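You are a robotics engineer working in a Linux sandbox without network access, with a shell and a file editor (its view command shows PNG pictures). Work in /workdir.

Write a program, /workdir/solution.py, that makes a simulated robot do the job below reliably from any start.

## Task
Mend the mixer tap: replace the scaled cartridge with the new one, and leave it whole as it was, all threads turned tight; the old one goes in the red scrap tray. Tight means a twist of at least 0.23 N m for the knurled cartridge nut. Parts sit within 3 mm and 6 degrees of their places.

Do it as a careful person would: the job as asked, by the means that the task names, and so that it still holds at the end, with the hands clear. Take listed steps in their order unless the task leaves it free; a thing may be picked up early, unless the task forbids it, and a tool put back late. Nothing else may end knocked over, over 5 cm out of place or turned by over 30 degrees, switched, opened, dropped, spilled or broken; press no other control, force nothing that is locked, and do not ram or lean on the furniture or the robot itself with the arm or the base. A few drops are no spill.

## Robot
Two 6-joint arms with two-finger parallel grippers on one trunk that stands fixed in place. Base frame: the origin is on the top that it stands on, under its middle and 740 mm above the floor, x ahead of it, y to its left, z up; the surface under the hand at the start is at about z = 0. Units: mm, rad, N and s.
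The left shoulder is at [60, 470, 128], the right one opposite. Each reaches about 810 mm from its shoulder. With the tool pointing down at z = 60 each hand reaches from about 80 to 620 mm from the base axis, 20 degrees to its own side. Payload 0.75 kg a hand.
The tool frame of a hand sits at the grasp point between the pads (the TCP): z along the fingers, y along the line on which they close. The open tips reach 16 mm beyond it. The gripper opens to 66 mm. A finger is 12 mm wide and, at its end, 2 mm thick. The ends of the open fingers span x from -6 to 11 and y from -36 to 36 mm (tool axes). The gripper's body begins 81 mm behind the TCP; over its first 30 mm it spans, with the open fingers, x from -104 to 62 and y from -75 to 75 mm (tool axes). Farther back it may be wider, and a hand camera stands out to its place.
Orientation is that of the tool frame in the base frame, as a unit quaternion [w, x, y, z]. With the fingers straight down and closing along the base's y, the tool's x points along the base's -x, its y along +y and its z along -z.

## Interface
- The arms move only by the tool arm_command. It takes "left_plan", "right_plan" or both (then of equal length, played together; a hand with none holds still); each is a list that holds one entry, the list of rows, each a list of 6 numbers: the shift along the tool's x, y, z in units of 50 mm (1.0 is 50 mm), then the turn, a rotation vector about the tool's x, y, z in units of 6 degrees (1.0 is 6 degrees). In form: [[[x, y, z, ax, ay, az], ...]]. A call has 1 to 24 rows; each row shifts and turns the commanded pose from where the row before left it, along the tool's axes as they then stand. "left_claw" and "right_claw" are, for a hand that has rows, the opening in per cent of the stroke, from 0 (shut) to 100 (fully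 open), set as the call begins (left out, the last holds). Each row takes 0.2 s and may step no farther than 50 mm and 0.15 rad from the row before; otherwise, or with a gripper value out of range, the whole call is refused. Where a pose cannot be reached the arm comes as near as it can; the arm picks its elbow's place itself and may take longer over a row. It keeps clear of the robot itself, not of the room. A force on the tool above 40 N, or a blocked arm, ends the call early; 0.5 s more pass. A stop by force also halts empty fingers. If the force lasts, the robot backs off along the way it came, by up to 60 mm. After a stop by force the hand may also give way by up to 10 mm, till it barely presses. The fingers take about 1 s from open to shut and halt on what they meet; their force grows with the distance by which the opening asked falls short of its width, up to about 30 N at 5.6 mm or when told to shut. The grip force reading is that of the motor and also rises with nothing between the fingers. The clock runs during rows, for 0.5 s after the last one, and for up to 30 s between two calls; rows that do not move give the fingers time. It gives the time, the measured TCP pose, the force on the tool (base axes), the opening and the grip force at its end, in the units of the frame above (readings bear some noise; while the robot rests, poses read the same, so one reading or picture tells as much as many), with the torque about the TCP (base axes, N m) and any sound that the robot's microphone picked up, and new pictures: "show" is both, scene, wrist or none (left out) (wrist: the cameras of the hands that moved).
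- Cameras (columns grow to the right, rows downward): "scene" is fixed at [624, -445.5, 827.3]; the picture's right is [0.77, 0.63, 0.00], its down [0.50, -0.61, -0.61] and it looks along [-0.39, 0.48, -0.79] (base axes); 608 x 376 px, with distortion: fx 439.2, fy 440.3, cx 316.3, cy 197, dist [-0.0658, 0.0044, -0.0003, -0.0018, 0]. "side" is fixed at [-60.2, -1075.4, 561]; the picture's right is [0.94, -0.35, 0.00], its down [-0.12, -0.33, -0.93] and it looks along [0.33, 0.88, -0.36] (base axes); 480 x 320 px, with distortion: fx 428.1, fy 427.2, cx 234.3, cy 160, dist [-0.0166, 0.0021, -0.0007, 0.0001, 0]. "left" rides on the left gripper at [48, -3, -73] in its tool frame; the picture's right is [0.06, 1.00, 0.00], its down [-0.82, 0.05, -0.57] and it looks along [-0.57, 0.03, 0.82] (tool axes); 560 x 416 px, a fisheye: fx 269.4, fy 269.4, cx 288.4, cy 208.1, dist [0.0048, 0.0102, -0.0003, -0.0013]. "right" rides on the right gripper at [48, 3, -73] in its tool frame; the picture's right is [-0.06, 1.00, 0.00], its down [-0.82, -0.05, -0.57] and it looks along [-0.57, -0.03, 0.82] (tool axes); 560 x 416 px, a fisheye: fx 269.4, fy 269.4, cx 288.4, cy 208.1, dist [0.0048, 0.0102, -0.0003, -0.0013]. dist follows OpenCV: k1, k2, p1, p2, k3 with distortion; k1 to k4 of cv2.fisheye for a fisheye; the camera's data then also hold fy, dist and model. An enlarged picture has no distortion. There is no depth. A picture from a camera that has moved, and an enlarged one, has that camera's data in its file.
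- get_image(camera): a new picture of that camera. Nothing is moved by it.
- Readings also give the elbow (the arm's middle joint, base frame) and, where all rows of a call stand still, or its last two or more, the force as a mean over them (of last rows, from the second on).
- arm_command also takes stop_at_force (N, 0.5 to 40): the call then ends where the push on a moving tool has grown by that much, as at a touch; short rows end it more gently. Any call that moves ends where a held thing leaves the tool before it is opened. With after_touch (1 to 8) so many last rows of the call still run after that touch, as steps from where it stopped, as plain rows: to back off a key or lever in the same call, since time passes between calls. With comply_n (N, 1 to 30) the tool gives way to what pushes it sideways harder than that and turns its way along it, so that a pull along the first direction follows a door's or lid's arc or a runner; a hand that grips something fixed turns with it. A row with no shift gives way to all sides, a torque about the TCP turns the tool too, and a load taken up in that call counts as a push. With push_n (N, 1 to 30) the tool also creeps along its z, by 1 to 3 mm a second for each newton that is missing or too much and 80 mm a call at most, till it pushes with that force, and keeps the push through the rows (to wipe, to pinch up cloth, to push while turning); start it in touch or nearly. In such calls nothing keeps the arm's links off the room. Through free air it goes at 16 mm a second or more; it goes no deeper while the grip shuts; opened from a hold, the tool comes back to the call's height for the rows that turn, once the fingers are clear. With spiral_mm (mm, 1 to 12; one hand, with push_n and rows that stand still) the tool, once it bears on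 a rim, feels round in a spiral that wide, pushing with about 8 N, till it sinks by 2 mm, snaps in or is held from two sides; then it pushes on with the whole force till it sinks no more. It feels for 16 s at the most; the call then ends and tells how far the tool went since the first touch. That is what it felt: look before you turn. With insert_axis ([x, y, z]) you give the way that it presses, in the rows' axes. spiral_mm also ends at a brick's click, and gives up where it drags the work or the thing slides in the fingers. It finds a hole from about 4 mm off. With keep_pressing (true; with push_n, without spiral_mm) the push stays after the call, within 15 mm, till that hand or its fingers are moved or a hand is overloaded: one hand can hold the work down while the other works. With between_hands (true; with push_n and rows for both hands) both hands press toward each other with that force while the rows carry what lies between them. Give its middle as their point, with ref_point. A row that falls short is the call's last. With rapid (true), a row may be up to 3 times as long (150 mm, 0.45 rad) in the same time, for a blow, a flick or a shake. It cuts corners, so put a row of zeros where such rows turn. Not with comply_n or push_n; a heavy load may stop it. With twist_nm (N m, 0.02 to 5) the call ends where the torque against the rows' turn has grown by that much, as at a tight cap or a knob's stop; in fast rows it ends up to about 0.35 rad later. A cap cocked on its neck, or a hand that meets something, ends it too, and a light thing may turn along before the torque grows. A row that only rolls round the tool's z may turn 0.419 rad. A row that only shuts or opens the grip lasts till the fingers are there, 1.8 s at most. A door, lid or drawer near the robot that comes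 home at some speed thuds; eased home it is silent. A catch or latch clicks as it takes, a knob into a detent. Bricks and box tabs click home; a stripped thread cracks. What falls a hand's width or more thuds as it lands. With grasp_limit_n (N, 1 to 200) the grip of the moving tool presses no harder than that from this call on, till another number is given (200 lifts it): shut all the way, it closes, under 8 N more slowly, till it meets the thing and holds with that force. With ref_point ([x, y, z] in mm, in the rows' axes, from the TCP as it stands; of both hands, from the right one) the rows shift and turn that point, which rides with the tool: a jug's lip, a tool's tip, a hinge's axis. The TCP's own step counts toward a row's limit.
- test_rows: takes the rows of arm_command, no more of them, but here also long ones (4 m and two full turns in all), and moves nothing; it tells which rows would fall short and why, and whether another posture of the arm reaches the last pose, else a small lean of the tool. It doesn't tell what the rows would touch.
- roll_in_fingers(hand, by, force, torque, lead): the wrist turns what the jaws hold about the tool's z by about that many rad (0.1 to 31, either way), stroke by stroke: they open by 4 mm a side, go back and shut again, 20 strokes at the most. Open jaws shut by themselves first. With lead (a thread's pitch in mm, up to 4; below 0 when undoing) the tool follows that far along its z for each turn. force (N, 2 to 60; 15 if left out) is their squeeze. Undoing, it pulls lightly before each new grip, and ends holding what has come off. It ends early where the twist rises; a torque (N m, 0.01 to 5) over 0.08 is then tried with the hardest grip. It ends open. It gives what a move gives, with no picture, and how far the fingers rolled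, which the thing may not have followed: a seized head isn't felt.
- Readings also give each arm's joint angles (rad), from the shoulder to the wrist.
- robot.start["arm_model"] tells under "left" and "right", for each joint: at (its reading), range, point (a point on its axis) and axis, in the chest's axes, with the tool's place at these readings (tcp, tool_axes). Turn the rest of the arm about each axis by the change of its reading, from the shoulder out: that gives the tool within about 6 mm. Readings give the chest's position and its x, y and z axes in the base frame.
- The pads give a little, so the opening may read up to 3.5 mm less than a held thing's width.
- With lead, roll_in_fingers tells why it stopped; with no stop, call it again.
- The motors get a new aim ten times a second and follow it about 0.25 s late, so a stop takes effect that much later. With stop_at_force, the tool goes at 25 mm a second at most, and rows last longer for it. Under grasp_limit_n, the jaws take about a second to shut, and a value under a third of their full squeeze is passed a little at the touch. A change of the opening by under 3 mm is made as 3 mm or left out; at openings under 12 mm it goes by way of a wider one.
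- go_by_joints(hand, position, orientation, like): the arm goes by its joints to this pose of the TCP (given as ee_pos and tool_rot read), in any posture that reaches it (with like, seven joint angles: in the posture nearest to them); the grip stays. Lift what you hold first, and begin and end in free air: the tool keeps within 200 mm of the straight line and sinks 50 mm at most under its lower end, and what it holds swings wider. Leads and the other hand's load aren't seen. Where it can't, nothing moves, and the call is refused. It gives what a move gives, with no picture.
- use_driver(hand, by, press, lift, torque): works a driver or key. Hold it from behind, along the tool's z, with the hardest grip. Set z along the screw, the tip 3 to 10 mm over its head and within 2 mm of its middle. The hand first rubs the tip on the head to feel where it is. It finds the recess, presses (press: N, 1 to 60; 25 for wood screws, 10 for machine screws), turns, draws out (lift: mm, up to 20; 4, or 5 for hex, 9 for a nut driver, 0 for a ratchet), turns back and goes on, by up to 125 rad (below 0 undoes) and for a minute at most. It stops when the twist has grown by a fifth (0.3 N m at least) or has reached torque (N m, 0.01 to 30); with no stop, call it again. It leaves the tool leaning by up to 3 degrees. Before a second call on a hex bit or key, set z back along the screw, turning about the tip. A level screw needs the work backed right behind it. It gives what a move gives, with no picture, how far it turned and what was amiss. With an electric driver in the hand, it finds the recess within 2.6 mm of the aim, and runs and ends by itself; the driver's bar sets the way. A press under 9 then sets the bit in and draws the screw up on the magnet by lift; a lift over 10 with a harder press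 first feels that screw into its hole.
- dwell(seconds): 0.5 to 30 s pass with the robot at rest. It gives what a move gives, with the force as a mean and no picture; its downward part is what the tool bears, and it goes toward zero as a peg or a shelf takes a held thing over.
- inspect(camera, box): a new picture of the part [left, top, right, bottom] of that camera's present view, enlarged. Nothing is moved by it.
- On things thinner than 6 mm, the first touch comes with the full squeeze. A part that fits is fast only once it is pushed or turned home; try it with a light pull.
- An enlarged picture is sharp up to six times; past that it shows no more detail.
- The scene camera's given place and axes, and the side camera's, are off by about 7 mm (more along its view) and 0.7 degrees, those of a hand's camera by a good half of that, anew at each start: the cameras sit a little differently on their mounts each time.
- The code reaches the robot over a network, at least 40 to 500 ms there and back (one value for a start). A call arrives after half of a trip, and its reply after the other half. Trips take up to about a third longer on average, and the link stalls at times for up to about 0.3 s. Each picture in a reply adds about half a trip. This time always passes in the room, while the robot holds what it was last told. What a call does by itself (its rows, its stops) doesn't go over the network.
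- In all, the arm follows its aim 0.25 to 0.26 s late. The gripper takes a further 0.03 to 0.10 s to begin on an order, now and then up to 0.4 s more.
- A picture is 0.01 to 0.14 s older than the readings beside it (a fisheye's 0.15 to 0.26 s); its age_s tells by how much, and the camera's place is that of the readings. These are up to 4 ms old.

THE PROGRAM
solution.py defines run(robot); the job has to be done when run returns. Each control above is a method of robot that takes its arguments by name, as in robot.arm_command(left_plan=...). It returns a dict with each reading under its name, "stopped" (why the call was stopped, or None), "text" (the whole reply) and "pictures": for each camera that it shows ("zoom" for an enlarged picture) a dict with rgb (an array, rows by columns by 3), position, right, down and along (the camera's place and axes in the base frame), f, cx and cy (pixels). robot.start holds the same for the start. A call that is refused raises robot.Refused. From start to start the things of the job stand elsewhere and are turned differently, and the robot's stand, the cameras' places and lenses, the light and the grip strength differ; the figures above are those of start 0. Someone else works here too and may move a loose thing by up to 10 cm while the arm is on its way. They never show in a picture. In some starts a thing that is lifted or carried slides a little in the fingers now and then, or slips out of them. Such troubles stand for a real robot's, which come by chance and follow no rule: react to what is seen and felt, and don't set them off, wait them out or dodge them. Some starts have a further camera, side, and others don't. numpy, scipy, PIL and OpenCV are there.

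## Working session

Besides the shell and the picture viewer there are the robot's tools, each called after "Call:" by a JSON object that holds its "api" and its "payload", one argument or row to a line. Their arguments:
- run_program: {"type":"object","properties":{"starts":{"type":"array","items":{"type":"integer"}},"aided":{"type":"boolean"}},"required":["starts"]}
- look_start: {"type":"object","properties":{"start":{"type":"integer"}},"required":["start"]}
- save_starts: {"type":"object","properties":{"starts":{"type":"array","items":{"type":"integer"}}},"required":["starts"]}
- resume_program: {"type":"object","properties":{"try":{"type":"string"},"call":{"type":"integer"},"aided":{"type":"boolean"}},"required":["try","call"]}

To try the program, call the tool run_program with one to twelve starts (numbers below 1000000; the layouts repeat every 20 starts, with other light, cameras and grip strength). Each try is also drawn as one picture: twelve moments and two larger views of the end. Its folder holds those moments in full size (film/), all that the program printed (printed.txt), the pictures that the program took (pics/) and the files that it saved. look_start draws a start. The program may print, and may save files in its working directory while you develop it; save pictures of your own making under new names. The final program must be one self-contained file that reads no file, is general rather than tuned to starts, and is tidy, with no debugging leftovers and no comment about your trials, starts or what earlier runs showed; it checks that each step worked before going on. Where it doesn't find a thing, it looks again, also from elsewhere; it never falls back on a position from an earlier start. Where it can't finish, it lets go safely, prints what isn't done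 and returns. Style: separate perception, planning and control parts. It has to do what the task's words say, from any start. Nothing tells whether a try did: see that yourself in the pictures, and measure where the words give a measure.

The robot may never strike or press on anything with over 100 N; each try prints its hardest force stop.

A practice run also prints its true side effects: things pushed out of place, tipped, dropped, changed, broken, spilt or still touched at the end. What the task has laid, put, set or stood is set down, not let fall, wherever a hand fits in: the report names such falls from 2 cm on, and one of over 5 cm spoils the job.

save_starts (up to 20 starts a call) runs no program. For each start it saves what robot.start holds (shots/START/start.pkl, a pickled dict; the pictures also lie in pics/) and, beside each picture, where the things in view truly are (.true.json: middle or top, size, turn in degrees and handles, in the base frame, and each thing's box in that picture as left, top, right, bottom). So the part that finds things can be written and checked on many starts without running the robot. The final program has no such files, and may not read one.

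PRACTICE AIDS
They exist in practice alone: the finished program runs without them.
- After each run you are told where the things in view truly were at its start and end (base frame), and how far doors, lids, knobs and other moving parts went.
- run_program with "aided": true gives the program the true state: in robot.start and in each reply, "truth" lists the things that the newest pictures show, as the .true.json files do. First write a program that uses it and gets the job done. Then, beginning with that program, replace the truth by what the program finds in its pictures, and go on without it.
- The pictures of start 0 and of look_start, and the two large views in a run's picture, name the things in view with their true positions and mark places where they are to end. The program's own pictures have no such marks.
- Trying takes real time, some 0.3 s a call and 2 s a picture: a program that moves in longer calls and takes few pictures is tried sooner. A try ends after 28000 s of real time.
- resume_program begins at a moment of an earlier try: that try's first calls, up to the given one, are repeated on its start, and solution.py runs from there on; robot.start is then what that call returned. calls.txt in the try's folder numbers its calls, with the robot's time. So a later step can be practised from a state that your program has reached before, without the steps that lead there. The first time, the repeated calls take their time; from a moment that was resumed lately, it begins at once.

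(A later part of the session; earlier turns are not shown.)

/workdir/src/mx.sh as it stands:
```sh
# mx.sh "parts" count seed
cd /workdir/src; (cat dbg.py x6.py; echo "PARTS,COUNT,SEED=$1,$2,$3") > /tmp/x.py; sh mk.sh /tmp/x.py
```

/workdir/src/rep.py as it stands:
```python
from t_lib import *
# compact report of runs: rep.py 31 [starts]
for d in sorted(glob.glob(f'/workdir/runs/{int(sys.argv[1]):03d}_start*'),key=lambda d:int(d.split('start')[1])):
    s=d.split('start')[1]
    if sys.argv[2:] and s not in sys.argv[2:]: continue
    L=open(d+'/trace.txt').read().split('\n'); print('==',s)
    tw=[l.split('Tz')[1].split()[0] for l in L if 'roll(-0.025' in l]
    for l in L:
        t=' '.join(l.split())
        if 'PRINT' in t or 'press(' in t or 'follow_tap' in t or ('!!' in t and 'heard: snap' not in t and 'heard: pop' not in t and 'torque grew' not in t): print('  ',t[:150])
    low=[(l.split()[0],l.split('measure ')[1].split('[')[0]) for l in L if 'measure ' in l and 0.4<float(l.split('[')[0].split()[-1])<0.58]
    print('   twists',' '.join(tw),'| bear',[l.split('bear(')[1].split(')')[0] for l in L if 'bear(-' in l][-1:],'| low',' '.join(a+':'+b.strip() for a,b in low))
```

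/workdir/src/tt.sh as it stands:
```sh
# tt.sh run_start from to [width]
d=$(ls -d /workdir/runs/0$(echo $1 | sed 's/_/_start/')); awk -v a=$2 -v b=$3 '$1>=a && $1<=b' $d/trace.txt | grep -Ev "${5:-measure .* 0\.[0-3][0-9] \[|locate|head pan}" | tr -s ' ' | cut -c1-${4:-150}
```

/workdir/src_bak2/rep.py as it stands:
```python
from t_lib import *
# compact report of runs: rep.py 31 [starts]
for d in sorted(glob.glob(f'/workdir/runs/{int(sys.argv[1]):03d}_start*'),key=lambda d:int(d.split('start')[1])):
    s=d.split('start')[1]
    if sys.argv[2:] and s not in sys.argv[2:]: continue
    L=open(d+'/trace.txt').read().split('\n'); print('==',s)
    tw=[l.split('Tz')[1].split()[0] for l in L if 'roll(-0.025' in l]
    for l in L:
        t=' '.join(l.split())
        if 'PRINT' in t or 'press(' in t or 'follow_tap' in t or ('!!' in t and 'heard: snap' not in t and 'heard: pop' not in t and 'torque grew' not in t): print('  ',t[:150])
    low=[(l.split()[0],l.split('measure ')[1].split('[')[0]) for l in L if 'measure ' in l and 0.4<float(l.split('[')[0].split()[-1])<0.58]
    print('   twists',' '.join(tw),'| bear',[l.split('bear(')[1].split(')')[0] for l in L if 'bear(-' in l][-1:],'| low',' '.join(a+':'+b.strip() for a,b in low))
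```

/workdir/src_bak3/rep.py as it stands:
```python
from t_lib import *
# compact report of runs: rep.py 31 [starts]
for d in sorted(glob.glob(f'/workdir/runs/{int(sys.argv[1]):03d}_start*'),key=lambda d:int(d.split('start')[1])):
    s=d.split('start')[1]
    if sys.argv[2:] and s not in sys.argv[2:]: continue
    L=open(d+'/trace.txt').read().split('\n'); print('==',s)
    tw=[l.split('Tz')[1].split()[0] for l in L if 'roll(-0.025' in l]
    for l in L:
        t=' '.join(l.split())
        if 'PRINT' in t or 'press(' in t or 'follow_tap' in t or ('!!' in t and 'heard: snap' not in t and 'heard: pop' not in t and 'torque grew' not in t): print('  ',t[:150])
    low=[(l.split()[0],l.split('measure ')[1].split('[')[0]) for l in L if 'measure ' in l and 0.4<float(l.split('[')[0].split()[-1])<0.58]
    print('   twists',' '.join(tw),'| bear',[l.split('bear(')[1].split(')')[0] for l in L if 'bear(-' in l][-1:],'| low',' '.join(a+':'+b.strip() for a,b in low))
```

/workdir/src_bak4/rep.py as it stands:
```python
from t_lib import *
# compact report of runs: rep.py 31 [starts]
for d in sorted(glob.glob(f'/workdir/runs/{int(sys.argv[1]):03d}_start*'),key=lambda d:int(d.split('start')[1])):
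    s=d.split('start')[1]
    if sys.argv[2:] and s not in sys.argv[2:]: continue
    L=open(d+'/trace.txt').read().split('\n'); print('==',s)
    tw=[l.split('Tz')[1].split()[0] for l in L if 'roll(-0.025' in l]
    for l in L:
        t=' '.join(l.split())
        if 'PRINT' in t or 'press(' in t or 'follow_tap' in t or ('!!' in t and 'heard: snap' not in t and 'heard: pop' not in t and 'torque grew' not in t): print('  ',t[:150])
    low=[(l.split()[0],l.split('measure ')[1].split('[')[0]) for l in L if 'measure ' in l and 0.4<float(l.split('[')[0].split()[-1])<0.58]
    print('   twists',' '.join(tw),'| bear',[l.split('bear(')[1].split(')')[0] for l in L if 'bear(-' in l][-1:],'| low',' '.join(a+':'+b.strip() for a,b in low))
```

Call:
{"api": "run_program", "payload": {
  "starts": [96,97,98,99,100,101,102,103,104,105,106,107]
}}

```text
start 96: the program ran to its end; ended at 671 s after 478 calls; force stops 0; side effects: none; picture: runs/044_start96/film.png
truly, at the start (base frame, mm): new cartridge middle [317.0, 202.0, 38.0], turned -78.0 degrees; cartridge cover middle [320.0, 30.0, 124.0], turned -90.0 degrees; mixer lever middle [291.0, 30.0, 156.0], turned -90.0 degrees; mixer scrap top [255.0, -175.0, 13.0], turned -90.0 degrees; basin mixer tap middle [292.0, 30.0, 63.0], turned -90.0 degrees; red scrap tray middle [255.0, -175.0, 20.0], turned -90.0 degrees; grey work board middle [310.0, 30.0, 11.0], turned -90.0 degrees; tap leaflet middle [591.0, 32.0, 133.0], turned -90.0 degrees
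truly, at the end (base frame, mm): new cartridge middle [318.0, 32.0, 130.0], turned -91.0 degrees; cartridge cover middle [318.0, 32.0, 124.0], turned -91.0 degrees; mixer lever middle [289.0, 33.0, 156.0], turned -93.0 degrees; scaled cartridge middle [255.0, -174.0, 42.0], turned -120.0 degrees; mixer scrap top [255.0, -174.0, 13.0], turned -90.0 degrees; red scrap tray middle [255.0, -174.0, 20.0], turned -90.0 degrees
475 The tap is mended.
calls 479 pics 86 clock 671.1 real 878 cpu 31

start 97: the program ran to its end; ended at 837 s after 476 calls; force stops 0; side effects: none; picture: runs/044_start97/film.png
truly, at the start (base frame, mm): new cartridge middle [338.0, 257.0, 38.0], turned 165.0 degrees; cartridge cover middle [320.0, 80.0, 124.0], turned -90.0 degrees; mixer lever middle [291.0, 80.0, 156.0], turned -90.0 degrees; mixer scrap top [255.0, -125.0, 13.0], turned -90.0 degrees; basin mixer tap middle [292.0, 80.0, 63.0], turned -90.0 degrees; grey work board middle [310.0, 80.0, 11.0], turned -90.0 degrees; tap leaflet middle [598.0, 111.0, 133.0], turned -91.0 degrees; red scrap tray middle [255.0, -125.0, 20.0], turned -90.0 degrees
truly, at the end (base frame, mm): new cartridge middle [321.0, 80.0, 130.0], turned 89.0 degrees; cartridge cover middle [321.0, 80.0, 124.0], turned -92.0 degrees; mixer lever middle [293.0, 81.0, 156.0], turned -92.0 degrees; scaled cartridge middle [254.0, -124.0, 42.0], turned -151.0 degrees; mixer scrap top [255.0, -125.0, 13.0], turned -90.0 degrees; red scrap tray middle [255.0, -125.0, 20.0], turned -90.0 degrees; basin mixer tap middle [293.0, 80.0, 63.0], turned -91.0 degrees; tap leaflet middle [598.0, 111.0, 133.0], turned -91.0 degrees; grey work board middle [310.0, 80.0, 11.0], turned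 -90.0 degrees
473 The tap is mended.
calls 477 pics 86 clock 837.2 real 1036 cpu 33

start 98: the program ran to its end; ended at 878 s after 503 calls; force stops 0; side effects: none; picture: runs/044_start98/film.png
truly, at the start (base frame, mm): new cartridge middle [171.0, 96.0, 38.0], turned 135.0 degrees; cartridge cover middle [220.0, -20.0, 124.0], turned -90.0 degrees; mixer lever middle [191.0, -20.0, 156.0], turned -90.0 degrees; mixer scrap top [155.0, -225.0, 13.0], turned -90.0 degrees; basin mixer tap middle [192.0, -20.0, 63.0], turned -90.0 degrees; tap leaflet middle [483.0, -51.0, 133.0], turned -90.0 degrees; grey work board middle [210.0, -20.0, 11.0], turned -90.0 degrees; red scrap tray middle [155.0, -225.0, 20.0], turned -90.0 degrees
truly, at the end (base frame, mm): new cartridge middle [225.0, -26.0, 130.0], turned 85.0 degrees; cartridge cover middle [224.0, -25.0, 124.0], turned -94.0 degrees; knurled cartridge nut middle [224.0, -25.0, 121.0], turned 76.0 degrees; mixer lever middle [195.0, -23.0, 156.0], turned -95.0 degrees; scaled cartridge middle [155.0, -226.0, 42.0], turned 30.0 degrees; mixer scrap top [155.0, -226.0, 13.0], turned -90.0 degrees; red scrap tray middle [155.0, -226.0, 20.0], turned -90.0 degrees; tap leaflet middle [483.0, -51.0, 133.0], turned -90.0 degrees
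500 The tap is mended.
calls 504 pics 86 clock 877.5 real 1056 cpu 33

start 99: the program ran to its end; ended at 926 s after 524 calls; force stops 0; side effects: none; picture: runs/044_start99/film.png
truly, at the start (base frame, mm): new cartridge middle [372.0, 190.0, 38.0], turned 88.0 degrees; cartridge cover middle [370.0, -20.0, 124.0], turned -90.0 degrees; mixer lever middle [341.0, -20.0, 156.0], turned -90.0 degrees; mixer scrap top [305.0, -225.0, 13.0], turned -90.0 degrees; red scrap tray middle [305.0, -225.0, 20.0], turned -90.0 degrees; basin mixer tap middle [342.0, -20.0, 63.0], turned -90.0 degrees; grey work board middle [360.0, -20.0, 11.0], turned -90.0 degrees; tap leaflet middle [633.0, -36.0, 133.0], turned -91.0 degrees
truly, at the end (base frame, mm): new cartridge middle [370.0, -20.0, 130.0], turned 90.0 degrees; cartridge cover middle [370.0, -21.0, 124.0], turned -88.0 degrees; knurled cartridge nut middle [370.0, -21.0, 121.0], turned 78.0 degrees; mixer lever middle [341.0, -21.0, 156.0], turned -89.0 degrees; scaled cartridge middle [306.0, -225.0, 42.0], turned -150.0 degrees; mixer scrap top [305.0, -225.0, 13.0], turned -90.0 degrees; red scrap tray middle [305.0, -225.0, 20.0], turned -90.0 degrees
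521 The tap is mended.
calls 525 pics 86 clock 926.3 real 1109 cpu 33

start 100: the program ran to its end; ended at 817 s after 524 calls; force stops 1, the hardest at 40 N; side effects: none; picture: runs/044_start100/film.png
truly, at the start (base frame, mm): new cartridge middle [387.0, 181.0, 38.0], turned 24.0 degrees; cartridge cover middle [370.0, -20.0, 124.0], turned -90.0 degrees; mixer lever middle [341.0, -20.0, 156.0], turned -90.0 degrees; mixer scrap top [305.0, -225.0, 13.0], turned -90.0 degrees; red scrap tray middle [305.0, -225.0, 20.0], turned -90.0 degrees; basin mixer tap middle [342.0, -20.0, 63.0], turned -90.0 degrees; grey work board middle [360.0, -20.0, 11.0], turned -90.0 degrees; tap leaflet middle [639.0, -6.0, 133.0], turned -90.0 degrees
truly, at the end (base frame, mm): new cartridge middle [374.0, -25.0, 130.0], turned -5.0 degrees; cartridge cover middle [375.0, -25.0, 124.0], turned -92.0 degrees; knurled cartridge nut middle [374.0, -25.0, 121.0], turned 57.0 degrees; mixer lever middle [345.0, -23.0, 156.0], turned -94.0 degrees; scaled cartridge middle [306.0, -223.0, 42.0], turned -120.0 degrees; mixer scrap top [305.0, -225.0, 13.0], turned -90.0 degrees; red scrap tray middle [305.0, -225.0, 20.0], turned -90.0 degrees
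521 The tap is mended.
calls 525 pics 86 clock 817.3 real 1001 cpu 34

start 101: the program ran to its end; ended at 932 s after 508 calls; force stops 0; side effects: none; picture: runs/044_start101/film.png
truly, at the start (base frame, mm): new cartridge middle [359.0, 194.0, 38.0], turned -32.0 degrees; cartridge cover middle [320.0, 30.0, 124.0], turned -90.0 degrees; mixer lever middle [291.0, 30.0, 156.0], turned -90.0 degrees; mixer scrap top [255.0, -175.0, 13.0], turned -90.0 degrees; red scrap tray middle [255.0, -175.0, 20.0], turned -90.0 degrees; basin mixer tap middle [292.0, 30.0, 63.0], turned -90.0 degrees; grey work board middle [310.0, 30.0, 11.0], turned -90.0 degrees; tap leaflet middle [579.0, -10.0, 133.0], turned -90.0 degrees
truly, at the end (base frame, mm): new cartridge middle [313.0, 28.0, 130.0], turned 84.0 degrees; cartridge cover middle [313.0, 29.0, 124.0], turned -93.0 degrees; mixer lever middle [284.0, 31.0, 156.0], turned -96.0 degrees; scaled cartridge middle [254.0, -176.0, 42.0], turned -120.0 degrees; mixer scrap top [255.0, -174.0, 13.0], turned -90.0 degrees; red scrap tray middle [255.0, -174.0, 20.0], turned -90.0 degrees
385 Trouble: the cover is not where it was
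505 The tap is mended.
calls 509 pics 90 clock 931.4 real 1090 cpu 37

start 102: the program ran to its end; ended at 784 s after 520 calls; force stops 0; side effects: none; picture: runs/044_start102/film.png
truly, at the start (base frame, mm): new cartridge middle [357.0, 95.0, 38.0], turned -152.0 degrees; cartridge cover middle [370.0, -20.0, 124.0], turned -90.0 degrees; mixer lever middle [341.0, -20.0, 156.0], turned -90.0 degrees; mixer scrap top [305.0, -225.0, 13.0], turned -90.0 degrees; basin mixer tap middle [342.0, -20.0, 63.0], turned -90.0 degrees; red scrap tray middle [305.0, -225.0, 20.0], turned -90.0 degrees; grey work board middle [360.0, -20.0, 11.0], turned -90.0 degrees; tap leaflet middle [612.0, -2.0, 133.0], turned -90.0 degrees
truly, at the end (base frame, mm): new cartridge middle [370.0, -21.0, 130.0], turned 179.0 degrees; cartridge cover middle [370.0, -20.0, 124.0], turned -89.0 degrees; knurled cartridge nut middle [370.0, -21.0, 121.0], turned 79.0 degrees; mixer lever middle [341.0, -20.0, 156.0], turned -92.0 degrees; scaled cartridge middle [303.0, -226.0, 42.0], turned -121.0 degrees; mixer scrap top [305.0, -225.0, 13.0], turned -90.0 degrees; red scrap tray middle [305.0, -225.0, 20.0], turned -90.0 degrees; basin mixer tap middle [342.0, -20.0, 63.0], turned -91.0 degrees
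517 The tap is mended.
calls 521 pics 86 clock 784.2 real 934 cpu 33

start 103: the program ran to its end; ended at 809 s after 492 calls; force stops 0; side effects: none; picture: runs/044_start103/film.png
truly, at the start (base frame, mm): new cartridge middle [301.0, 169.0, 38.0], turned 121.0 degrees; cartridge cover middle [270.0, 30.0, 124.0], turned -90.0 degrees; mixer lever middle [241.0, 30.0, 156.0], turned -90.0 degrees; mixer scrap top [205.0, -175.0, 13.0], turned -90.0 degrees; basin mixer tap middle [242.0, 30.0, 63.0], turned -90.0 degrees; red scrap tray middle [205.0, -175.0, 20.0], turned -90.0 degrees; grey work board middle [260.0, 30.0, 11.0], turned -90.0 degrees; tap leaflet middle [523.0, -12.0, 133.0], turned -89.0 degrees
truly, at the end (base frame, mm): new cartridge middle [273.0, 34.0, 130.0], turned 93.0 degrees; cartridge cover middle [274.0, 35.0, 124.0], turned -85.0 degrees; mixer lever middle [245.0, 33.0, 156.0], turned -87.0 degrees; scaled cartridge middle [205.0, -174.0, 42.0], turned -120.0 degrees; mixer scrap top [205.0, -174.0, 13.0], turned -90.0 degrees; red scrap tray middle [205.0, -174.0, 20.0], turned -90.0 degrees
489 The tap is mended.
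calls 493 pics 88 clock 808.8 real 1019 cpu 33

start 104: the program ran to its end; ended at 804 s after 512 calls; force stops 0; side effects: none; picture: runs/044_start104/film.png
truly, at the start (base frame, mm): new cartridge middle [268.0, 127.0, 38.0], turned -179.0 degrees; cartridge cover middle [270.0, -20.0, 124.0], turned -90.0 degrees; mixer lever middle [241.0, -20.0, 156.0], turned -90.0 degrees; mixer scrap top [205.0, -225.0, 13.0], turned -90.0 degrees; basin mixer tap middle [242.0, -20.0, 63.0], turned -90.0 degrees; red scrap tray middle [205.0, -225.0, 20.0], turned -90.0 degrees; tap leaflet middle [515.0, -146.0, 133.0], turned -91.0 degrees; grey work board middle [260.0, -20.0, 11.0], turned -90.0 degrees
truly, at the end (base frame, mm): new cartridge middle [273.0, -24.0, 130.0], turned 178.0 degrees; cartridge cover middle [273.0, -23.0, 124.0], turned -94.0 degrees; knurled cartridge nut middle [273.0, -23.0, 121.0], turned 85.0 degrees; mixer lever middle [244.0, -21.0, 156.0], turned -94.0 degrees; scaled cartridge middle [205.0, -226.0, 42.0], turned -120.0 degrees; mixer scrap top [205.0, -225.0, 13.0], turned -90.0 degrees; tap leaflet middle [515.0, -146.0, 133.0], turned -91.0 degrees; red scrap tray middle [205.0, -225.0, 20.0], turned -90.0 degrees
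436 Trouble: the lever is not where it was
509 The tap is mended.
calls 513 pics 90 clock 804.4 real 995 cpu 42

start 105: the program ran to its end; ended at 744 s after 524 calls; force stops 0; side effects: none; picture: runs/044_start105/film.png
truly, at the start (base frame, mm): new cartridge middle [262.0, 220.0, 38.0], turned -61.0 degrees; cartridge cover middle [320.0, 30.0, 124.0], turned -90.0 degrees; mixer lever middle [291.0, 30.0, 156.0], turned -90.0 degrees; mixer scrap top [255.0, -175.0, 13.0], turned -90.0 degrees; basin mixer tap middle [292.0, 30.0, 63.0], turned -90.0 degrees; red scrap tray middle [255.0, -175.0, 20.0], turned -90.0 degrees; grey work board middle [310.0, 30.0, 11.0], turned -90.0 degrees; tap leaflet middle [574.0, -16.0, 133.0], turned -87.0 degrees
truly, at the end (base frame, mm): new cartridge middle [320.0, 31.0, 130.0], turned -89.0 degrees; cartridge cover middle [320.0, 30.0, 124.0], turned -85.0 degrees; mixer lever middle [291.0, 31.0, 156.0], turned -89.0 degrees; scaled cartridge middle [254.0, -175.0, 42.0], turned -120.0 degrees; mixer scrap top [255.0, -175.0, 13.0], turned -90.0 degrees; red scrap tray middle [255.0, -175.0, 20.0], turned -90.0 degrees
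405 Trouble: the cover is not where it was
521 The tap is mended.
calls 525 pics 95 clock 743.8 real 947 cpu 36

start 106: the program ran to its end; ended at 674 s after 509 calls; force stops 0; side effects: none; picture: runs/044_start106/film.png
truly, at the start (base frame, mm): new cartridge middle [312.0, 222.0, 38.0], turned 139.0 degrees; cartridge cover middle [320.0, 30.0, 124.0], turned -90.0 degrees; mixer lever middle [291.0, 30.0, 156.0], turned -90.0 degrees; mixer scrap top [255.0, -175.0, 13.0], turned -90.0 degrees; basin mixer tap middle [292.0, 30.0, 63.0], turned -90.0 degrees; red scrap tray middle [255.0, -175.0, 20.0], turned -90.0 degrees; grey work board middle [310.0, 30.0, 11.0], turned -90.0 degrees; tap leaflet middle [587.0, -52.0, 133.0], turned -87.0 degrees
truly, at the end (base frame, mm): new cartridge middle [320.0, 32.0, 130.0], turned 90.0 degrees; cartridge cover middle [320.0, 31.0, 124.0], turned -89.0 degrees; mixer lever middle [291.0, 31.0, 156.0], turned -90.0 degrees; scaled cartridge middle [254.0, -174.0, 42.0], turned -120.0 degrees; mixer scrap top [255.0, -175.0, 13.0], turned -90.0 degrees; red scrap tray middle [255.0, -175.0, 20.0], turned -90.0 degrees
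506 The tap is mended.
calls 510 pics 86 clock 673.9 real 886 cpu 31

start 107: the program ran to its end; ended at 703 s after 509 calls; force stops 1, the hardest at 40 N; side effects: none; picture: runs/044_start107/film.png
truly, at the start (base frame, mm): new cartridge middle [414.0, 66.0, 38.0], turned -7.0 degrees; cartridge cover middle [320.0, 30.0, 124.0], turned -90.0 degrees; mixer lever middle [291.0, 30.0, 156.0], turned -90.0 degrees; mixer scrap top [255.0, -175.0, 13.0], turned -90.0 degrees; basin mixer tap middle [292.0, 30.0, 63.0], turned -90.0 degrees; red scrap tray middle [255.0, -175.0, 20.0], turned -90.0 degrees; grey work board middle [310.0, 30.0, 11.0], turned -90.0 degrees; tap leaflet middle [574.0, 52.0, 133.0], turned -93.0 degrees
truly, at the end (base frame, mm): cartridge cover middle [323.0, 31.0, 124.0], turned -93.0 degrees; mixer lever middle [294.0, 31.0, 156.0], turned -90.0 degrees; scaled cartridge middle [256.0, -174.0, 42.0], turned -149.0 degrees; mixer scrap top [255.0, -175.0, 13.0], turned -90.0 degrees; red scrap tray middle [255.0, -175.0, 20.0], turned -90.0 degrees
506 The tap is mended.
calls 510 pics 86 clock 702.6 real 902 cpu 32
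```

```bash
cd /workdir/src; cp -r /workdir/src /workdir/src_bak5; python3 rep.py 44
```

```text
== 96
   447 !! the left tool went since the first touch: [4.4, -5.6, -12.6] | stopped in row 8 (left hand): it sank and bears again, or is held from two sides
   447 press(6) {'spiral_mm': 3} [ 0.5 -0.6 145.2] y-2 t1.2
   475 PRINT The tap is mended.
   twists 0.15 0.37 0.42 | bear ['-18'] | low 3:scrap tray 0.47
== 97
   473 PRINT The tap is mended.
   twists 0.14 0.32 0.41 | bear ['-18'] | low 
== 98
   348 follow_tap(camera)
   500 PRINT The tap is mended.
   twists 0.20 0.33 0.42 | bear ['-16'] | low 3:scrap tray 0.56 3:scrap tray 0.55 250:new cartridge 0.57
== 99
   12 follow_tap(camera)
   521 PRINT The tap is mended.
   twists 0.26 0.29 0.38 0.42 | bear ['-16'] | low 6:new cartridge 0.44 6:new cartridge 0.43
== 100
   391 follow_tap(camera)
   504 follow_tap(camera)
   521 PRINT The tap is mended.
   twists 0.24 0.31 0.37 0.40 | bear ['-16'] | low 6:new cartridge 0.45
== 101
   367 follow_tap(camera)
   385 PRINT Trouble: the cover is not where it was
   505 PRINT The tap is mended.
   twists 0.15 0.38 0.45 | bear ['-14'] | low 390:cover 0.42
== 102
   517 PRINT The tap is mended.
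   twists 0.22 0.31 0.40 0.47 | bear ['-20'] | low 3:scrap tray 0.44
== 103
   489 PRINT The tap is mended.
   twists 0.21 0.31 0.37 0.45 | bear ['-16'] | low 3:scrap tray 0.50 3:scrap tray 0.51 396:cover 0.43 399:cover 0.52 399:cover 0.41 399:cover 0.46 399:cover 0.43
== 104
   360 follow_tap(camera)
   436 PRINT Trouble: the lever is not where it was
   509 PRINT The tap is mended.
   twists 0.28 0.35 0.40 | bear ['-16'] | low 441:lever 0.46 441:lever 0.44 441:lever 0.44 441:lever 0.50
== 105
   308 !! the left tool went since the first touch: [-2.0, -2.4, -5.7] | stopped in row 8 (left hand): it sank and bears again, or is held from two sides
   308 press(6) {'spiral_mm': 3} [ 0.1 -0.5 117. ] y150 t1.0
   405 PRINT Trouble: the cover is not where it was
   521 PRINT The tap is mended.
   twists 0.26 0.33 0.34 0.43 | bear ['-18'] | low 3:scrap tray 0.56 3:scrap tray 0.55 413:cover 0.50
== 106
   506 PRINT The tap is mended.
   twists 0.12 0.16 0.28 0.35 0.36 0.49 | bear ['-16'] | low 6:new cartridge 0.49
== 107
   506 PRINT The tap is mended.
   twists 0.15 0.24 0.21 0.35 0.37 0.43 | bear ['-16'] | low 6:new cartridge 0.50 6:new cartridge 0.50 6:new cartridge 0.47 211:scrap tray 0.56
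```

```bash
cd /workdir/src; grep -n -B6 -A6 -i "force\b\|force on\|above" ../runs/044_start100/trace.txt | cut -c1-200 | head -40; echo ======; grep -n -B6 -A6 -i "force\b\|force on\|above" ../runs/044_start107/trace.txt | cut -c1-200 | head -40;  echo =====; sh tt.sh 44_96 436 452 220; echo ====; sh tt.sh 44_103 392 402 200
```

```text
39-13       creep [ -0.1   0.5 185.7] True: 3.0/16/0.3 1.5/-3/1.8
40-15       locate z b 1.00/25 t 0.74/99 d[-0.  -0.3 -0.4 -0.1 -0.   0.1] tap [0.1 0.4] -0.2
41-15       measure lever 0.79 [  0.5   0.2 144.4] y-0 t0.2 d[ 0.3 -0.1 -0.4  0.1  0.1 -0. ]
42-22       creep [  0.1   0.4 167.3] True: 1.0/15/1.9 1.5/7/2.2 0.9/4/1.5 0.6/-4/1.8 1.4/-3/2.2 0.6/4/1.8 1.3/4/1.5 0.5/-1/1.7
43-23     set_fingers(0) -> 39.4 at [ -0.    0.3 161.8]
44-24     bear(6) [ -0.2   0.4 162.1] F-17
45:25       !! heard: pop | stopped in row 1 (left hand): the force on the tool passed its limit at 40 N (the readings are from after the stop); the commanded pose is now the measured one
46-25     tug(50) [  5.   -5.1 194. ]
47-26     bear(0) [  4.9  -5.4 193.1] F3
48-28     creep [  0.5   0.2 184.4] True: 8.7/-9/4.2 2.4/-12/0.5 0.2/-1/0.2
49-30   travel(left hand,[-40.5 280.   81.5]) miss [-2.1  0.1 -1.2  1.2  0.4  0.1] q [ 0.68 -0.12  2.27 -0.06  0.63  0.33]
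50-33   locate W b 1.00/89 t 0.00/0 d[ 0.1 -2.2 -0.   0.1 -0.1 -0.3] tap [0.1 0.4] -0.2
51-33   measure lever 0.75 [-38.  277.8  64. ] y-0 t1.0 d[ 0.6  0.1  0.9 -0.2  0.1  0.1] inhand [1.5 0.2 4.8]
======
39-13       creep [  1.1  -2.1 185.6] True: 2.1/16/0.7 0.8/1/1.0
40-15       locate z b 1.00/42 t 0.85/166 d[-0.  -0.2 -0.2  0.1  0.1  0.2] tap [-0.7 -1.1] -0.5
41-15       measure lever 0.83 [ -0.3  -1.2 144.6] y0 t0.3 d[ 0.2  0.  -0.3  0.  -0.2  0. ]
42-18       creep [  1.3  -2.1 167.4] True: 0.7/18/1.1 0.7/12/1.1 1.2/8/1.5 1.0/-1/1.9
43-19     set_fingers(0) -> 39.1 at [ -0.7  -2.1 165.9]
44-20     bear(6) [ -0.6  -2.1 165.8] F-20
45:21       !! heard: pop | stopped in row 1 (left hand): the force on the tool passed its limit at 40 N (the readings are from after the stop); the commanded pose is now the measured one
46-21     tug(50) [  2.4  -3.  178.4]
47-22     bear(0) [  2.4  -3.  178.3] F7
48-25     creep [ -0.3  -1.2 184.6] True: 3.6/-28/1.1 1.1/-18/0.7 0.4/-7/0.9 1.8/1/0.4
49-27   travel(left hand,[ 59.8 159.1  85.3]) miss [ 0.1  0.4 -0.6 -0.2  0.   0.4] q [ 0.73  0.26  1.71 -0.05  1.13  0.3 ]
50-30   locate W b 0.98/43 t 0.96/107 d[-4.   3.4  1.4 -0.4  0.1  0.1] tap [ 0.6 -2. ] -1.2
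51-30   measure lever 0.76 [ 54.9 162.6  63.4] y-1 t2.8 d[ 0.6 -0.7  2.3  0.   2.8  0.8] inhand [ 0.8  0.2 10.1]
=====
436 creep [ -0.9 1.1 162. ] True: 1.8/4/2.3 0.5/-2/1.6
446 creep [ -0.9 1.1 145.5] False: 0.5/14/1.6 2.9/13/0.2 0.0/12/0.6 0.6/11/1.0 0.7/12/1.4 0.7/11/1.5 0.7/11/1.7[F11] 0.7/11/1.8[F10] 0.9/11/2.2[F11] 0.8/11/2.3[F15]
447 !! the left tool went since the first touch: [4.4, -5.6, -12.6] | stopped in row 8 (left hand): it sank and bears again, or is held from two sides; the commanded pose is now the measured one
447 press(6) {'spiral_mm': 3} [ 0.5 -0.6 145.2] y-2 t1.2
448 set_fingers(64) -> 64.0 at [ 1.6 -1.1 168.1]
450 creep [ 1.6 -1.1 186.1] True: 0.0/-18/0.0 0.5/-11/0.1 0.7/-1/0.1
452 creep [ 1.6 -0.4 207.2] True: 0.0/-22/0.0 1.0/-3/0.3 0.3/2/0.7
====
393 travel(left hand,[ 5.2 1.6 199.8]) miss [-1.1 0.1 1.2 -0.5 -0.1 0.1] q [ 1.08 0.49 0.95 0.03 1.75 -0.33]
396 measure cover 0.43 [ 6.4 4.5 170.7] y4 t0.5 d[0. 0. 0. 0. 0. 0.] inhand [2.8 0.4 7.8]
399 measure cover 0.40 [ 7.3 -5.2 173.2] y3 t28.3 d[0. 0. 0. 0. 0. 0.] inhand [3.4 0.4 7.9]
399 measure cover 0.40 [ 7.1 -3. 172.2] y3 t21.1 d[0. 0. 0. 0. 0. 0.] inhand [3.3 0.4 7.8]
399 measure cover 0.52 [ 7. -3. 159.5] y3 t9.4 d[-2.5 -0.2 11.9 -0.1 4.5 -0. ] inhand [-1. 0.1 19.3]
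399 measure cover 0.58 [ 6.8 1.6 161.2] y4 t2.9 d[-0.2 -0.1 9.8 -0.1 3.9 -0. ] inhand [ 1.3 0.3 17.5]
399 measure cover 0.70 [ 6.8 3.9 162. ] y4 t0.7 d[-0.5 0.1 8.8 -0.4 -0.3 0. ] inhand [ 2.5 0.3 16.6]
399 measure cover 0.41 [ 6.4 6.7 170.9] y4 t7.6 d[0. 0. 0. 0. 0. 0.] inhand [2.7 0.4 7.9]
399 measure cover 0.46 [ 6.3 9.2 171.4] y4 t14.7 d[0. 0. 0. 0. 0. 0.] inhand [2.5 0.4 7.9]
399 measure cover 0.43 [ 5.9 13.8 173.2] y4 t29.0 d[0. 0. 0. 0. 0. 0.] inhand [2.3 0.4 8.1]
399 insert(left hand,[ 0. 0. 107.])
402 creep [ 3.6 4.5 144. ] True: 3.2/18/0.7 1.2/11/1.1 0.0/4/1.6 0.8/0/1.6
```

```bash
cd /workdir/src; cat x6.py; sh mx.sh "['cover','nut','old cartridge','new cartridge']" 2 1
```

```text
NAMES={'lever':'mixer lever','cover':'cartridge cover','nut':'knurled cartridge nut','old cartridge':'scaled cartridge','new cartridge':'new cartridge'}
DROP={}; CARRY=[None]
_bring=Job.bring_over
def bring(s,hand,places):
    if 'rng' not in DROP:
        rng=DROP['rng']=np.random.default_rng(int(abs(s.robot.start['left_ee_pos'][0])*100)+SEED); DROP['todo']={n:int(rng.integers(0,2)) if 'cart' not in n else 0 for n in rng.choice(PARTS,COUNT,replace=False)}
    n=hand.load.name
    if n in DROP['todo']:
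        DROP['todo'][n]-=1
        if DROP['todo'][n]==-1: CARRY[0]=hand
    try: return _bring(s,hand,places)
    finally: CARRY[0]=None
Job.bring_over=bring
_call=Hand.call
def call(s,control,**k):
    if control=='arm_command' and CARRY[0] is s:
        CARRY[0]=None; p=s.side+'_plan'; rows=k[p][0]; n=max(1,int(len(rows)*DROP['rng'].uniform(.15,.85)))
        _call(s,control,**{p:[rows[:n]]}); _call(s,control,**{p:[[[0]*6]*3],s.side+'_claw':min(100,(s.load.width+20)/.66)})
        r=_call(s,control,**{p:[[[0]*6]*8],s.side+'_claw':0}); t=[x for x in s.robot.get_image(camera='scene').get('truth',[]) if x['name']==NAMES[s.load.name]]
        print('DROP',s.load.name,*([carry(s.base,t[0]['centre']).round(),'tilt',t[0]['tilt']] if t else ['?']))
        return dict(r,stopped='left')
    return _call(s,control,**k)
Hand.call=call
```

Call:
{"api": "run_program", "payload": {
  "starts": [40,41,43,45,46,50,52,55],
  "aided": true
}}

```text
start 40: the program ran to its end; ended at 920 s after 621 calls; force stops 1, the hardest at 40 N; side effects: none; picture: runs/045_start40/film.png
truly, at the start (base frame, mm): new cartridge middle [387.0, 181.0, 38.0], turned 24.0 degrees; cartridge cover middle [370.0, -20.0, 124.0], turned -90.0 degrees; mixer lever middle [341.0, -20.0, 156.0], turned -90.0 degrees; mixer scrap top [305.0, -225.0, 13.0], turned -90.0 degrees; basin mixer tap middle [342.0, -20.0, 63.0], turned -90.0 degrees; red scrap tray middle [305.0, -225.0, 20.0], turned -90.0 degrees; grey work board middle [360.0, -20.0, 11.0], turned -90.0 degrees; tap leaflet middle [639.0, -6.0, 133.0], turned -90.0 degrees
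truly, at the end (base frame, mm): new cartridge middle [378.0, -29.0, 130.0], turned -10.0 degrees; cartridge cover middle [379.0, -30.0, 124.0], turned -39.0 degrees; knurled cartridge nut middle [378.0, -30.0, 121.0], turned -172.0 degrees; mixer lever middle [350.0, -25.0, 156.0], turned -99.0 degrees; scaled cartridge middle [304.0, -224.0, 42.0], turned -180.0 degrees; mixer scrap top [305.0, -226.0, 13.0], turned -90.0 degrees; red scrap tray middle [305.0, -226.0, 20.0], turned -90.0 degrees
75 DROP cover [ 115. -180.   26.] tilt 180
75 Trouble: the cover slipped out of the fingers
213 DROP old cartridge [  7. -55.  74.] tilt 0
213 Trouble: the old cartridge slipped out of the fingers
618 The tap is mended.
calls 622 pics 105 clock 919.5 real 1440 cpu 66

start 41: the program ran to its end; ended at 1879 s after 1124 calls; force stops 0; side effects: none; picture: runs/045_start41/film.png
truly, at the start (base frame, mm): new cartridge middle [359.0, 194.0, 38.0], turned -32.0 degrees; cartridge cover middle [320.0, 30.0, 124.0], turned -90.0 degrees; mixer lever middle [291.0, 30.0, 156.0], turned -90.0 degrees; mixer scrap top [255.0, -175.0, 13.0], turned -90.0 degrees; red scrap tray middle [255.0, -175.0, 20.0], turned -90.0 degrees; basin mixer tap middle [292.0, 30.0, 63.0], turned -90.0 degrees; grey work board middle [310.0, 30.0, 11.0], turned -90.0 degrees; tap leaflet middle [579.0, -10.0, 133.0], turned -90.0 degrees
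truly, at the end (base frame, mm): new cartridge middle [321.0, 30.0, 130.0], turned 178.0 degrees; cartridge cover middle [379.0, 310.0, 26.0], turned -90.0 degrees; knurled cartridge nut middle [400.0, -249.0, 30.0], turned -180.0 degrees; mixer lever middle [252.0, 251.0, 20.0], turned -90.0 degrees; scaled cartridge middle [254.0, -175.0, 42.0], turned -120.0 degrees; mixer scrap top [255.0, -175.0, 13.0], turned -90.0 degrees; red scrap tray middle [255.0, -175.0, 20.0], turned -90.0 degrees; basin mixer tap middle [292.0, 30.0, 63.0], turned -90.0 degrees
210 DROP old cartridge [ -6. -62.  74.] tilt 0
210 Trouble: the old cartridge slipped out of the fingers
313 DROP nut [-115.   97.   22.] tilt 180
313 Trouble: the nut slipped out of the fingers
476 Trouble: the nut still lies on its side
636 Trouble: the nut still lies on its side
798 Trouble: the nut still lies on its side
956 Trouble: the nut still lies on its side
1121 Trouble: the nut still lies on its side
1121 Giving up: too many tries. Not done: putting the nut on, tightening the nut, putting the cover on, putting the lever on, pressing the lever home
calls 1125 pics 213 clock 1878.7 real 2740 cpu 539

start 43: the program ran to its end; ended at 845 s after 483 calls; force stops 0; side effects: none; picture: runs/045_start43/film.png
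truly, at the start (base frame, mm): new cartridge middle [301.0, 169.0, 38.0], turned 121.0 degrees; cartridge cover middle [270.0, 30.0, 124.0], turned -90.0 degrees; mixer lever middle [241.0, 30.0, 156.0], turned -90.0 degrees; mixer scrap top [205.0, -175.0, 13.0], turned -90.0 degrees; red scrap tray middle [205.0, -175.0, 20.0], turned -90.0 degrees; basin mixer tap middle [242.0, 30.0, 63.0], turned -90.0 degrees; grey work board middle [260.0, 30.0, 11.0], turned -90.0 degrees; tap leaflet middle [523.0, -12.0, 133.0], turned -89.0 degrees
truly, at the end (base frame, mm): new cartridge middle [271.0, 31.0, 130.0], turned 90.0 degrees; cartridge cover middle [352.0, 148.0, 26.0], turned 23.0 degrees; knurled cartridge nut middle [270.0, 31.0, 121.0], turned 155.0 degrees; mixer lever middle [201.0, 230.0, 20.0], turned -90.0 degrees; scaled cartridge middle [204.0, -173.0, 42.0], turned -120.0 degrees; mixer scrap top [205.0, -174.0, 13.0], turned -90.0 degrees; red scrap tray middle [205.0, -174.0, 20.0], turned -90.0 degrees
74 DROP cover [ 83. 108.  26.] tilt 180
74 Trouble: the cover slipped out of the fingers
284 DROP nut [ 60. 230.  22.] tilt 0
284 Trouble: the nut slipped out of the fingers
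302 Trouble: the nut slipped out of the fingers
313 Trouble: the nut is not where it was
425 Trouble: the cover is not where it was
436 Trouble: the cover is not where it was
447 Trouble: the cover is not where it was
458 Trouble: the cover is not where it was
469 Trouble: the cover is not where it was
480 Trouble: the cover is not where it was
480 Giving up: too many tries. Not done: putting the cover on, putting the lever on, pressing the lever home
calls 484 pics 109 clock 845.1 real 1349 cpu 169

start 45: the program ran to its end; ended at 899 s after 629 calls; force stops 0; side effects: none; picture: runs/045_start45/film.png
truly, at the start (base frame, mm): new cartridge middle [262.0, 220.0, 38.0], turned -61.0 degrees; cartridge cover middle [320.0, 30.0, 124.0], turned -90.0 degrees; mixer lever middle [291.0, 30.0, 156.0], turned -90.0 degrees; mixer scrap top [255.0, -175.0, 13.0], turned -90.0 degrees; basin mixer tap middle [292.0, 30.0, 63.0], turned -90.0 degrees; red scrap tray middle [255.0, -175.0, 20.0], turned -90.0 degrees; grey work board middle [310.0, 30.0, 11.0], turned -90.0 degrees; tap leaflet middle [574.0, -16.0, 133.0], turned -87.0 degrees
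truly, at the end (base frame, mm): new cartridge middle [321.0, 32.0, 130.0], turned 1.0 degrees; cartridge cover middle [320.0, 31.0, 124.0], turned -49.0 degrees; mixer lever middle [292.0, 32.0, 156.0], turned -89.0 degrees; scaled cartridge middle [254.0, -176.0, 42.0], turned -120.0 degrees; mixer scrap top [255.0, -174.0, 13.0], turned -90.0 degrees; red scrap tray middle [255.0, -174.0, 20.0], turned -90.0 degrees
71 DROP cover [ 62. 173.  26.] tilt 180
71 Trouble: the cover slipped out of the fingers
234 DROP new cartridge [-40. 163.  38.] tilt 0
234 Trouble: the new cartridge slipped out of the fingers
554 Trouble: the lever does not sit in its place
626 The tap is mended.
calls 630 pics 113 clock 899.4 real 1367 cpu 67

start 46: the program ran to its end; ended at 976 s after 608 calls; force stops 1, the hardest at 40 N; side effects: none; picture: runs/045_start46/film.png
truly, at the start (base frame, mm): new cartridge middle [312.0, 222.0, 38.0], turned 139.0 degrees; cartridge cover middle [320.0, 30.0, 124.0], turned -90.0 degrees; mixer lever middle [291.0, 30.0, 156.0], turned -90.0 degrees; mixer scrap top [255.0, -175.0, 13.0], turned -90.0 degrees; red scrap tray middle [255.0, -175.0, 20.0], turned -90.0 degrees; basin mixer tap middle [292.0, 30.0, 63.0], turned -90.0 degrees; grey work board middle [310.0, 30.0, 11.0], turned -90.0 degrees; tap leaflet middle [587.0, -52.0, 133.0], turned -87.0 degrees
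truly, at the end (base frame, mm): new cartridge middle [321.0, 32.0, 130.0], turned -90.0 degrees; cartridge cover middle [321.0, 32.0, 124.0], turned -91.0 degrees; mixer lever middle [292.0, 33.0, 156.0], turned -92.0 degrees; scaled cartridge middle [254.0, -176.0, 42.0], turned -120.0 degrees; mixer scrap top [255.0, -174.0, 13.0], turned -90.0 degrees; red scrap tray middle [255.0, -174.0, 20.0], turned -90.0 degrees; tap leaflet middle [587.0, -52.0, 133.0], turned -87.0 degrees
205 DROP old cartridge [  61. -147.   38.] tilt 0
205 Trouble: the old cartridge slipped out of the fingers
272 DROP new cartridge [ 78. 117.  22.] tilt 90
272 Trouble: the new cartridge slipped out of the fingers
605 The tap is mended.
calls 609 pics 115 clock 976.0 real 1535 cpu 65

start 50: the program ran to its end; ended at 546 s after 314 calls; force stops 0; side effects: mixer worn was dropped, not set down; picture: runs/045_start50/film.png
truly, at the start (base frame, mm): new cartridge middle [298.0, 102.0, 38.0], turned -80.0 degrees; cartridge cover middle [320.0, -20.0, 124.0], turned -90.0 degrees; mixer lever middle [291.0, -20.0, 156.0], turned -90.0 degrees; mixer scrap top [255.0, -225.0, 13.0], turned -90.0 degrees; basin mixer tap middle [292.0, -20.0, 63.0], turned -90.0 degrees; red scrap tray middle [255.0, -225.0, 20.0], turned -90.0 degrees; grey work board middle [310.0, -20.0, 11.0], turned -90.0 degrees; tap leaflet middle [583.0, -63.0, 133.0], turned -90.0 degrees
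truly, at the end (base frame, mm): new cartridge middle [298.0, 102.0, 38.0], turned -80.0 degrees; cartridge cover middle [378.0, -261.0, 26.0], turned -90.0 degrees; knurled cartridge nut middle [220.0, 139.0, 22.0], turned 92.0 degrees; mixer lever middle [310.0, 201.0, 20.0], turned -91.0 degrees; scaled cartridge middle [81.0, 59.0, 13.0], turned -52.0 degrees; mixer scrap top [254.0, -231.0, 13.0], turned -92.0 degrees; red scrap tray middle [254.0, -231.0, 20.0], turned -92.0 degrees; tap leaflet middle [583.0, -63.0, 133.0], turned -90.0 degrees
219 DROP old cartridge [-240.   77.   13.] tilt 90
219 Trouble: the old cartridge slipped out of the fingers
311 Giving up: the old cartridge is nowhere to be seen. Not done: scrapping the old cartridge, fitting the new cartridge, putting the nut on, tightening the nut, putting the cover on, putting the lever on, pressing the lever home
calls 315 pics 90 clock 546.2 real 834 cpu 100

start 52: the program ran to its end; ended at 834 s after 573 calls; force stops 0; side effects: none; picture: runs/045_start52/film.png
truly, at the start (base frame, mm): new cartridge middle [375.0, 217.0, 38.0], turned 170.0 degrees; cartridge cover middle [320.0, 30.0, 124.0], turned -90.0 degrees; mixer lever middle [291.0, 30.0, 156.0], turned -90.0 degrees; mixer scrap top [255.0, -175.0, 13.0], turned -90.0 degrees; basin mixer tap middle [292.0, 30.0, 63.0], turned -90.0 degrees; red scrap tray middle [255.0, -175.0, 20.0], turned -90.0 degrees; grey work board middle [310.0, 30.0, 11.0], turned -90.0 degrees; tap leaflet middle [578.0, 24.0, 133.0], turned -89.0 degrees
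truly, at the end (base frame, mm): cartridge cover middle [320.0, 31.0, 124.0], turned -90.0 degrees; mixer lever middle [291.0, 31.0, 156.0], turned -91.0 degrees; scaled cartridge middle [260.0, -174.0, 42.0], turned -119.0 degrees; mixer scrap top [255.0, -175.0, 13.0], turned -90.0 degrees; red scrap tray middle [255.0, -175.0, 20.0], turned -90.0 degrees; basin mixer tap middle [291.0, 31.0, 63.0], turned -90.0 degrees
237 DROP new cartridge [ 49. 201.  22.] tilt 90
237 Trouble: the new cartridge slipped out of the fingers
337 DROP nut [ 61. 229.  22.] tilt 0
337 Trouble: the nut slipped out of the fingers
570 The tap is mended.
calls 574 pics 104 clock 834.3 real 1260 cpu 43

start 55: the program ran to its end; ended at 952 s after 590 calls; force stops 0; side effects: none; picture: runs/045_start55/film.png
truly, at the start (base frame, mm): new cartridge middle [415.0, -1.0, 38.0], turned 121.0 degrees; cartridge cover middle [320.0, 30.0, 124.0], turned -90.0 degrees; mixer lever middle [291.0, 30.0, 156.0], turned -90.0 degrees; mixer scrap top [255.0, -175.0, 13.0], turned -90.0 degrees; basin mixer tap middle [292.0, 30.0, 63.0], turned -90.0 degrees; red scrap tray middle [255.0, -175.0, 20.0], turned -90.0 degrees; grey work board middle [310.0, 30.0, 11.0], turned -90.0 degrees; tap leaflet middle [585.0, 49.0, 133.0], turned -92.0 degrees
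truly, at the end (base frame, mm): new cartridge middle [323.0, 33.0, 130.0], turned -177.0 degrees; cartridge cover middle [323.0, 33.0, 124.0], turned -85.0 degrees; mixer lever middle [293.0, 32.0, 156.0], turned -88.0 degrees; scaled cartridge middle [246.0, -175.0, 26.0], turned -179.0 degrees; mixer scrap top [247.0, -177.0, 13.0], turned -89.0 degrees; red scrap tray middle [247.0, -177.0, 20.0], turned -89.0 degrees
220 DROP old cartridge [  -2. -186.   22.] tilt 90
220 Trouble: the old cartridge slipped out of the fingers
241 Trouble: the fingers were held up on their way round the old cartridge
310 DROP new cartridge [102. -27.  38.] tilt 0
310 Trouble: the new cartridge slipped out of the fingers
476 Trouble: the cover is not where it was
587 The tap is mended.
calls 591 pics 122 clock 951.6 real 1418 cpu 67
```

```bash
cd /workdir/src; sh tt.sh 45_41 313 400 190 | grep -v "creep\|set_fingers" | head -70; echo; sh tt.sh 45_43 412 437 190 | grep -v "creep\|set_fingers"
```

```text
313 PRINT DROP nut [-115. 97. 22.] tilt 180
313 PRINT Trouble: the nut slipped out of the fingers
313 recover()
314 stand_up(nut)
314 seek(left hand,nut)
317 measure nut 0.46 [-119. 106. 9.] y0 t0.0 d[0. 0. 0. 0. 0. 0.]
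317 measure nut 0.90 [-119.7 105.9 35. ] y0 t180.0 d[-0.7 -0.1 0. 0. 0. -0. ]
317 recognise(camera,nut) [-111. 114. 25.] True
317 move(nut)
317 pick(nut)
317 approach(left hand,nut,[1.3 2.2 6.4])
318 travel(left hand,[-118.4 103.7 83.6],64.4) miss [-2.9 1.7 0.9 -0.1 -0.1 -0.4] q [ 1.2 0.1 1.95 -0.02 0.99 0.13]
321 measure nut 0.68 [-120.1 106.1 35. ] y0 t180.0 d[-0.4 0.2 0. 0. 0. 0. ]
325 measure nut 0.74 [-120. 106. 35.] y0 t180.0 d[ 0. -0.1 0. 0. 0. 0. ]
335 travel(left hand,[ 62.2 157.3 82.3]) miss [-0.7 -0.2 0.8 -0.1 -0.1 -0.1] q [ 0.74 0.27 1.71 -0.01 1.06 -0.35]
338 measure nut 0.84 [ 61.6 160.9 89.5] y-81 t179.7 d[ 0.3 0.9 -0.2 0.1 -0.1 -0. ] inhand [4.1 0.2 7.4]
350 measure nut 0.73 [ 59.7 159.3 35.1] y1 t179.7 d[-0.8 0.1 0. 0. 0. 0. ]
350 move(nut)
350 pick(nut)
350 approach(left hand,nut,[ 3.5 -0. 6.7])
351 travel(left hand,[ 63.1 159.3 83.4],64.4) miss [-0.3 1.1 -1.1 0.2 0.2 0.2] q [0.72 0.33 1.62 0.02 1.19 0.67]
354 measure nut 0.78 [ 59.9 159.6 35.1] y1 t179.7 d[ 0.2 0.3 0. -0. 0. 0. ]
359 measure nut 0.81 [ 59.9 160.3 35.1] y1 t179.7 d[-0. 0.7 0. 0. -0. -0. ]
366 travel(left hand,[ 60.1 157.3 82.1]) miss [ 0.4 -0.9 -2.2 -0.1 -0.1 0.2] q [ 0.76 0.32 1.62 -0.05 1.2 -0.83]
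369 measure nut 0.83 [ 60.3 159.7 92.1] y-105 t179.3 d[-0.1 0.4 0.1 0.5 -0.1 0. ] inhand [2.2 0.2 7.8]
382 measure nut 0.70 [ 59.5 160. 34.9] y13 t179.7 d[ 0. 0.2 0. -0. 0. 0. ]
382 move(nut)
382 pick(nut)
382 approach(left hand,nut,[-0. -3.5 6.7])
383 travel(left hand,[ 63. 160. 83.2],64.4) miss [-0.8 3.2 -1.1 0.1 0. 0.3] q [0.72 0.32 1.62 0.02 1.19 0.67]
386 measure nut 0.76 [ 59.5 160.5 34.9] y13 t179.7 d[-0. 0.5 0. -0. -0. 0. ]
391 measure nut 0.80 [ 59.4 160.3 34.9] y13 t179.7 d[-0.1 -0.2 0. 0. 0. 0. ]
398 travel(left hand,[ 60.2 156.9 82. ]) miss [-0. 0.3 -3. -0. 0. -0.3] q [ 0.77 0.33 1.61 -0.07 1.21 -0.8 ]

412 roll(-0.025,0.025) q6 0.296 Tz 0.25 at [ 2.6 -0.9 130.7]
413 roll(-0.025,0.025) q6 0.283 Tz 0.35 at [ 2.6 -0.9 130.7]
414 roll(-0.025,0.025) q6 0.265 Tz 0.48 at [ 2.5 -1. 130.7]
416 roll(-0.223,0.4) q6 0.006 Tz -0.02 at [ 2.9 -1.1 130.7]
420 measure nut 0.92 [ 0.7 1.9 108.2] y1 t0.0 d[ 0.1 0.1 -0.1 0. 0. 0. ]
420 stand_up(cover)
420 move(cover)
420 pick(cover)
420 approach(left hand,cover,[-3.5 0. 12.2])
422 travel(left hand,[ 79.4 117.1 85.5],66) miss [ 0.1 -0.2 -1.9 0. 0. 0.6] q [ 0.82 0.32 1.61 0. 1.23 -2.22]
425 measure cover 0.42 [ 82.9 117.1 42.7] y0 t180.0 d[0. 0. 0. 0. 0. 0.]
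425 PRINT Trouble: the cover is not where it was
425 recover()
426 stand_up(cover)
428 travel(left hand,[ 82.9 117.1 200. ],66) miss [-0.3 0.2 -0.4 0.3 0. 0.2] q [0.8 0.28 1.28 0.04 1.63 0.07]
428 seek(left hand,cover)
431 measure cover 0.46 [ 86. 118. 9.] y0 t0.0 d[0. 0. 0. 0. 0. 0.]
431 measure cover 0.40 [103.2 126. 33. ] y0 t90.0 d[0. 0. 0. 0. 0. 0.]
431 measure cover 0.89 [ 83. 118.6 42.7] y0 t180.0 d[-1. 0.6 0. 0. 0. -0. ]
431 recognise(camera,cover) [ 84. 114. 25.] True
431 move(cover)
431 pick(cover)
431 approach(left hand,cover,[-3.5 0. 12.2])
433 travel(left hand,[ 79.5 118.6 85.5],66) miss [-0.1 0. -1.4 0.3 0. -0.2] q [ 0.82 0.32 1.61 0.01 1.23 -2.22]
436 measure cover 0.42 [ 83. 118.6 42.7] y0 t180.0 d[0. 0. 0. 0. 0. 0.]
436 PRINT Trouble: the cover is not where it was
436 recover()
437 stand_up(cover)
```

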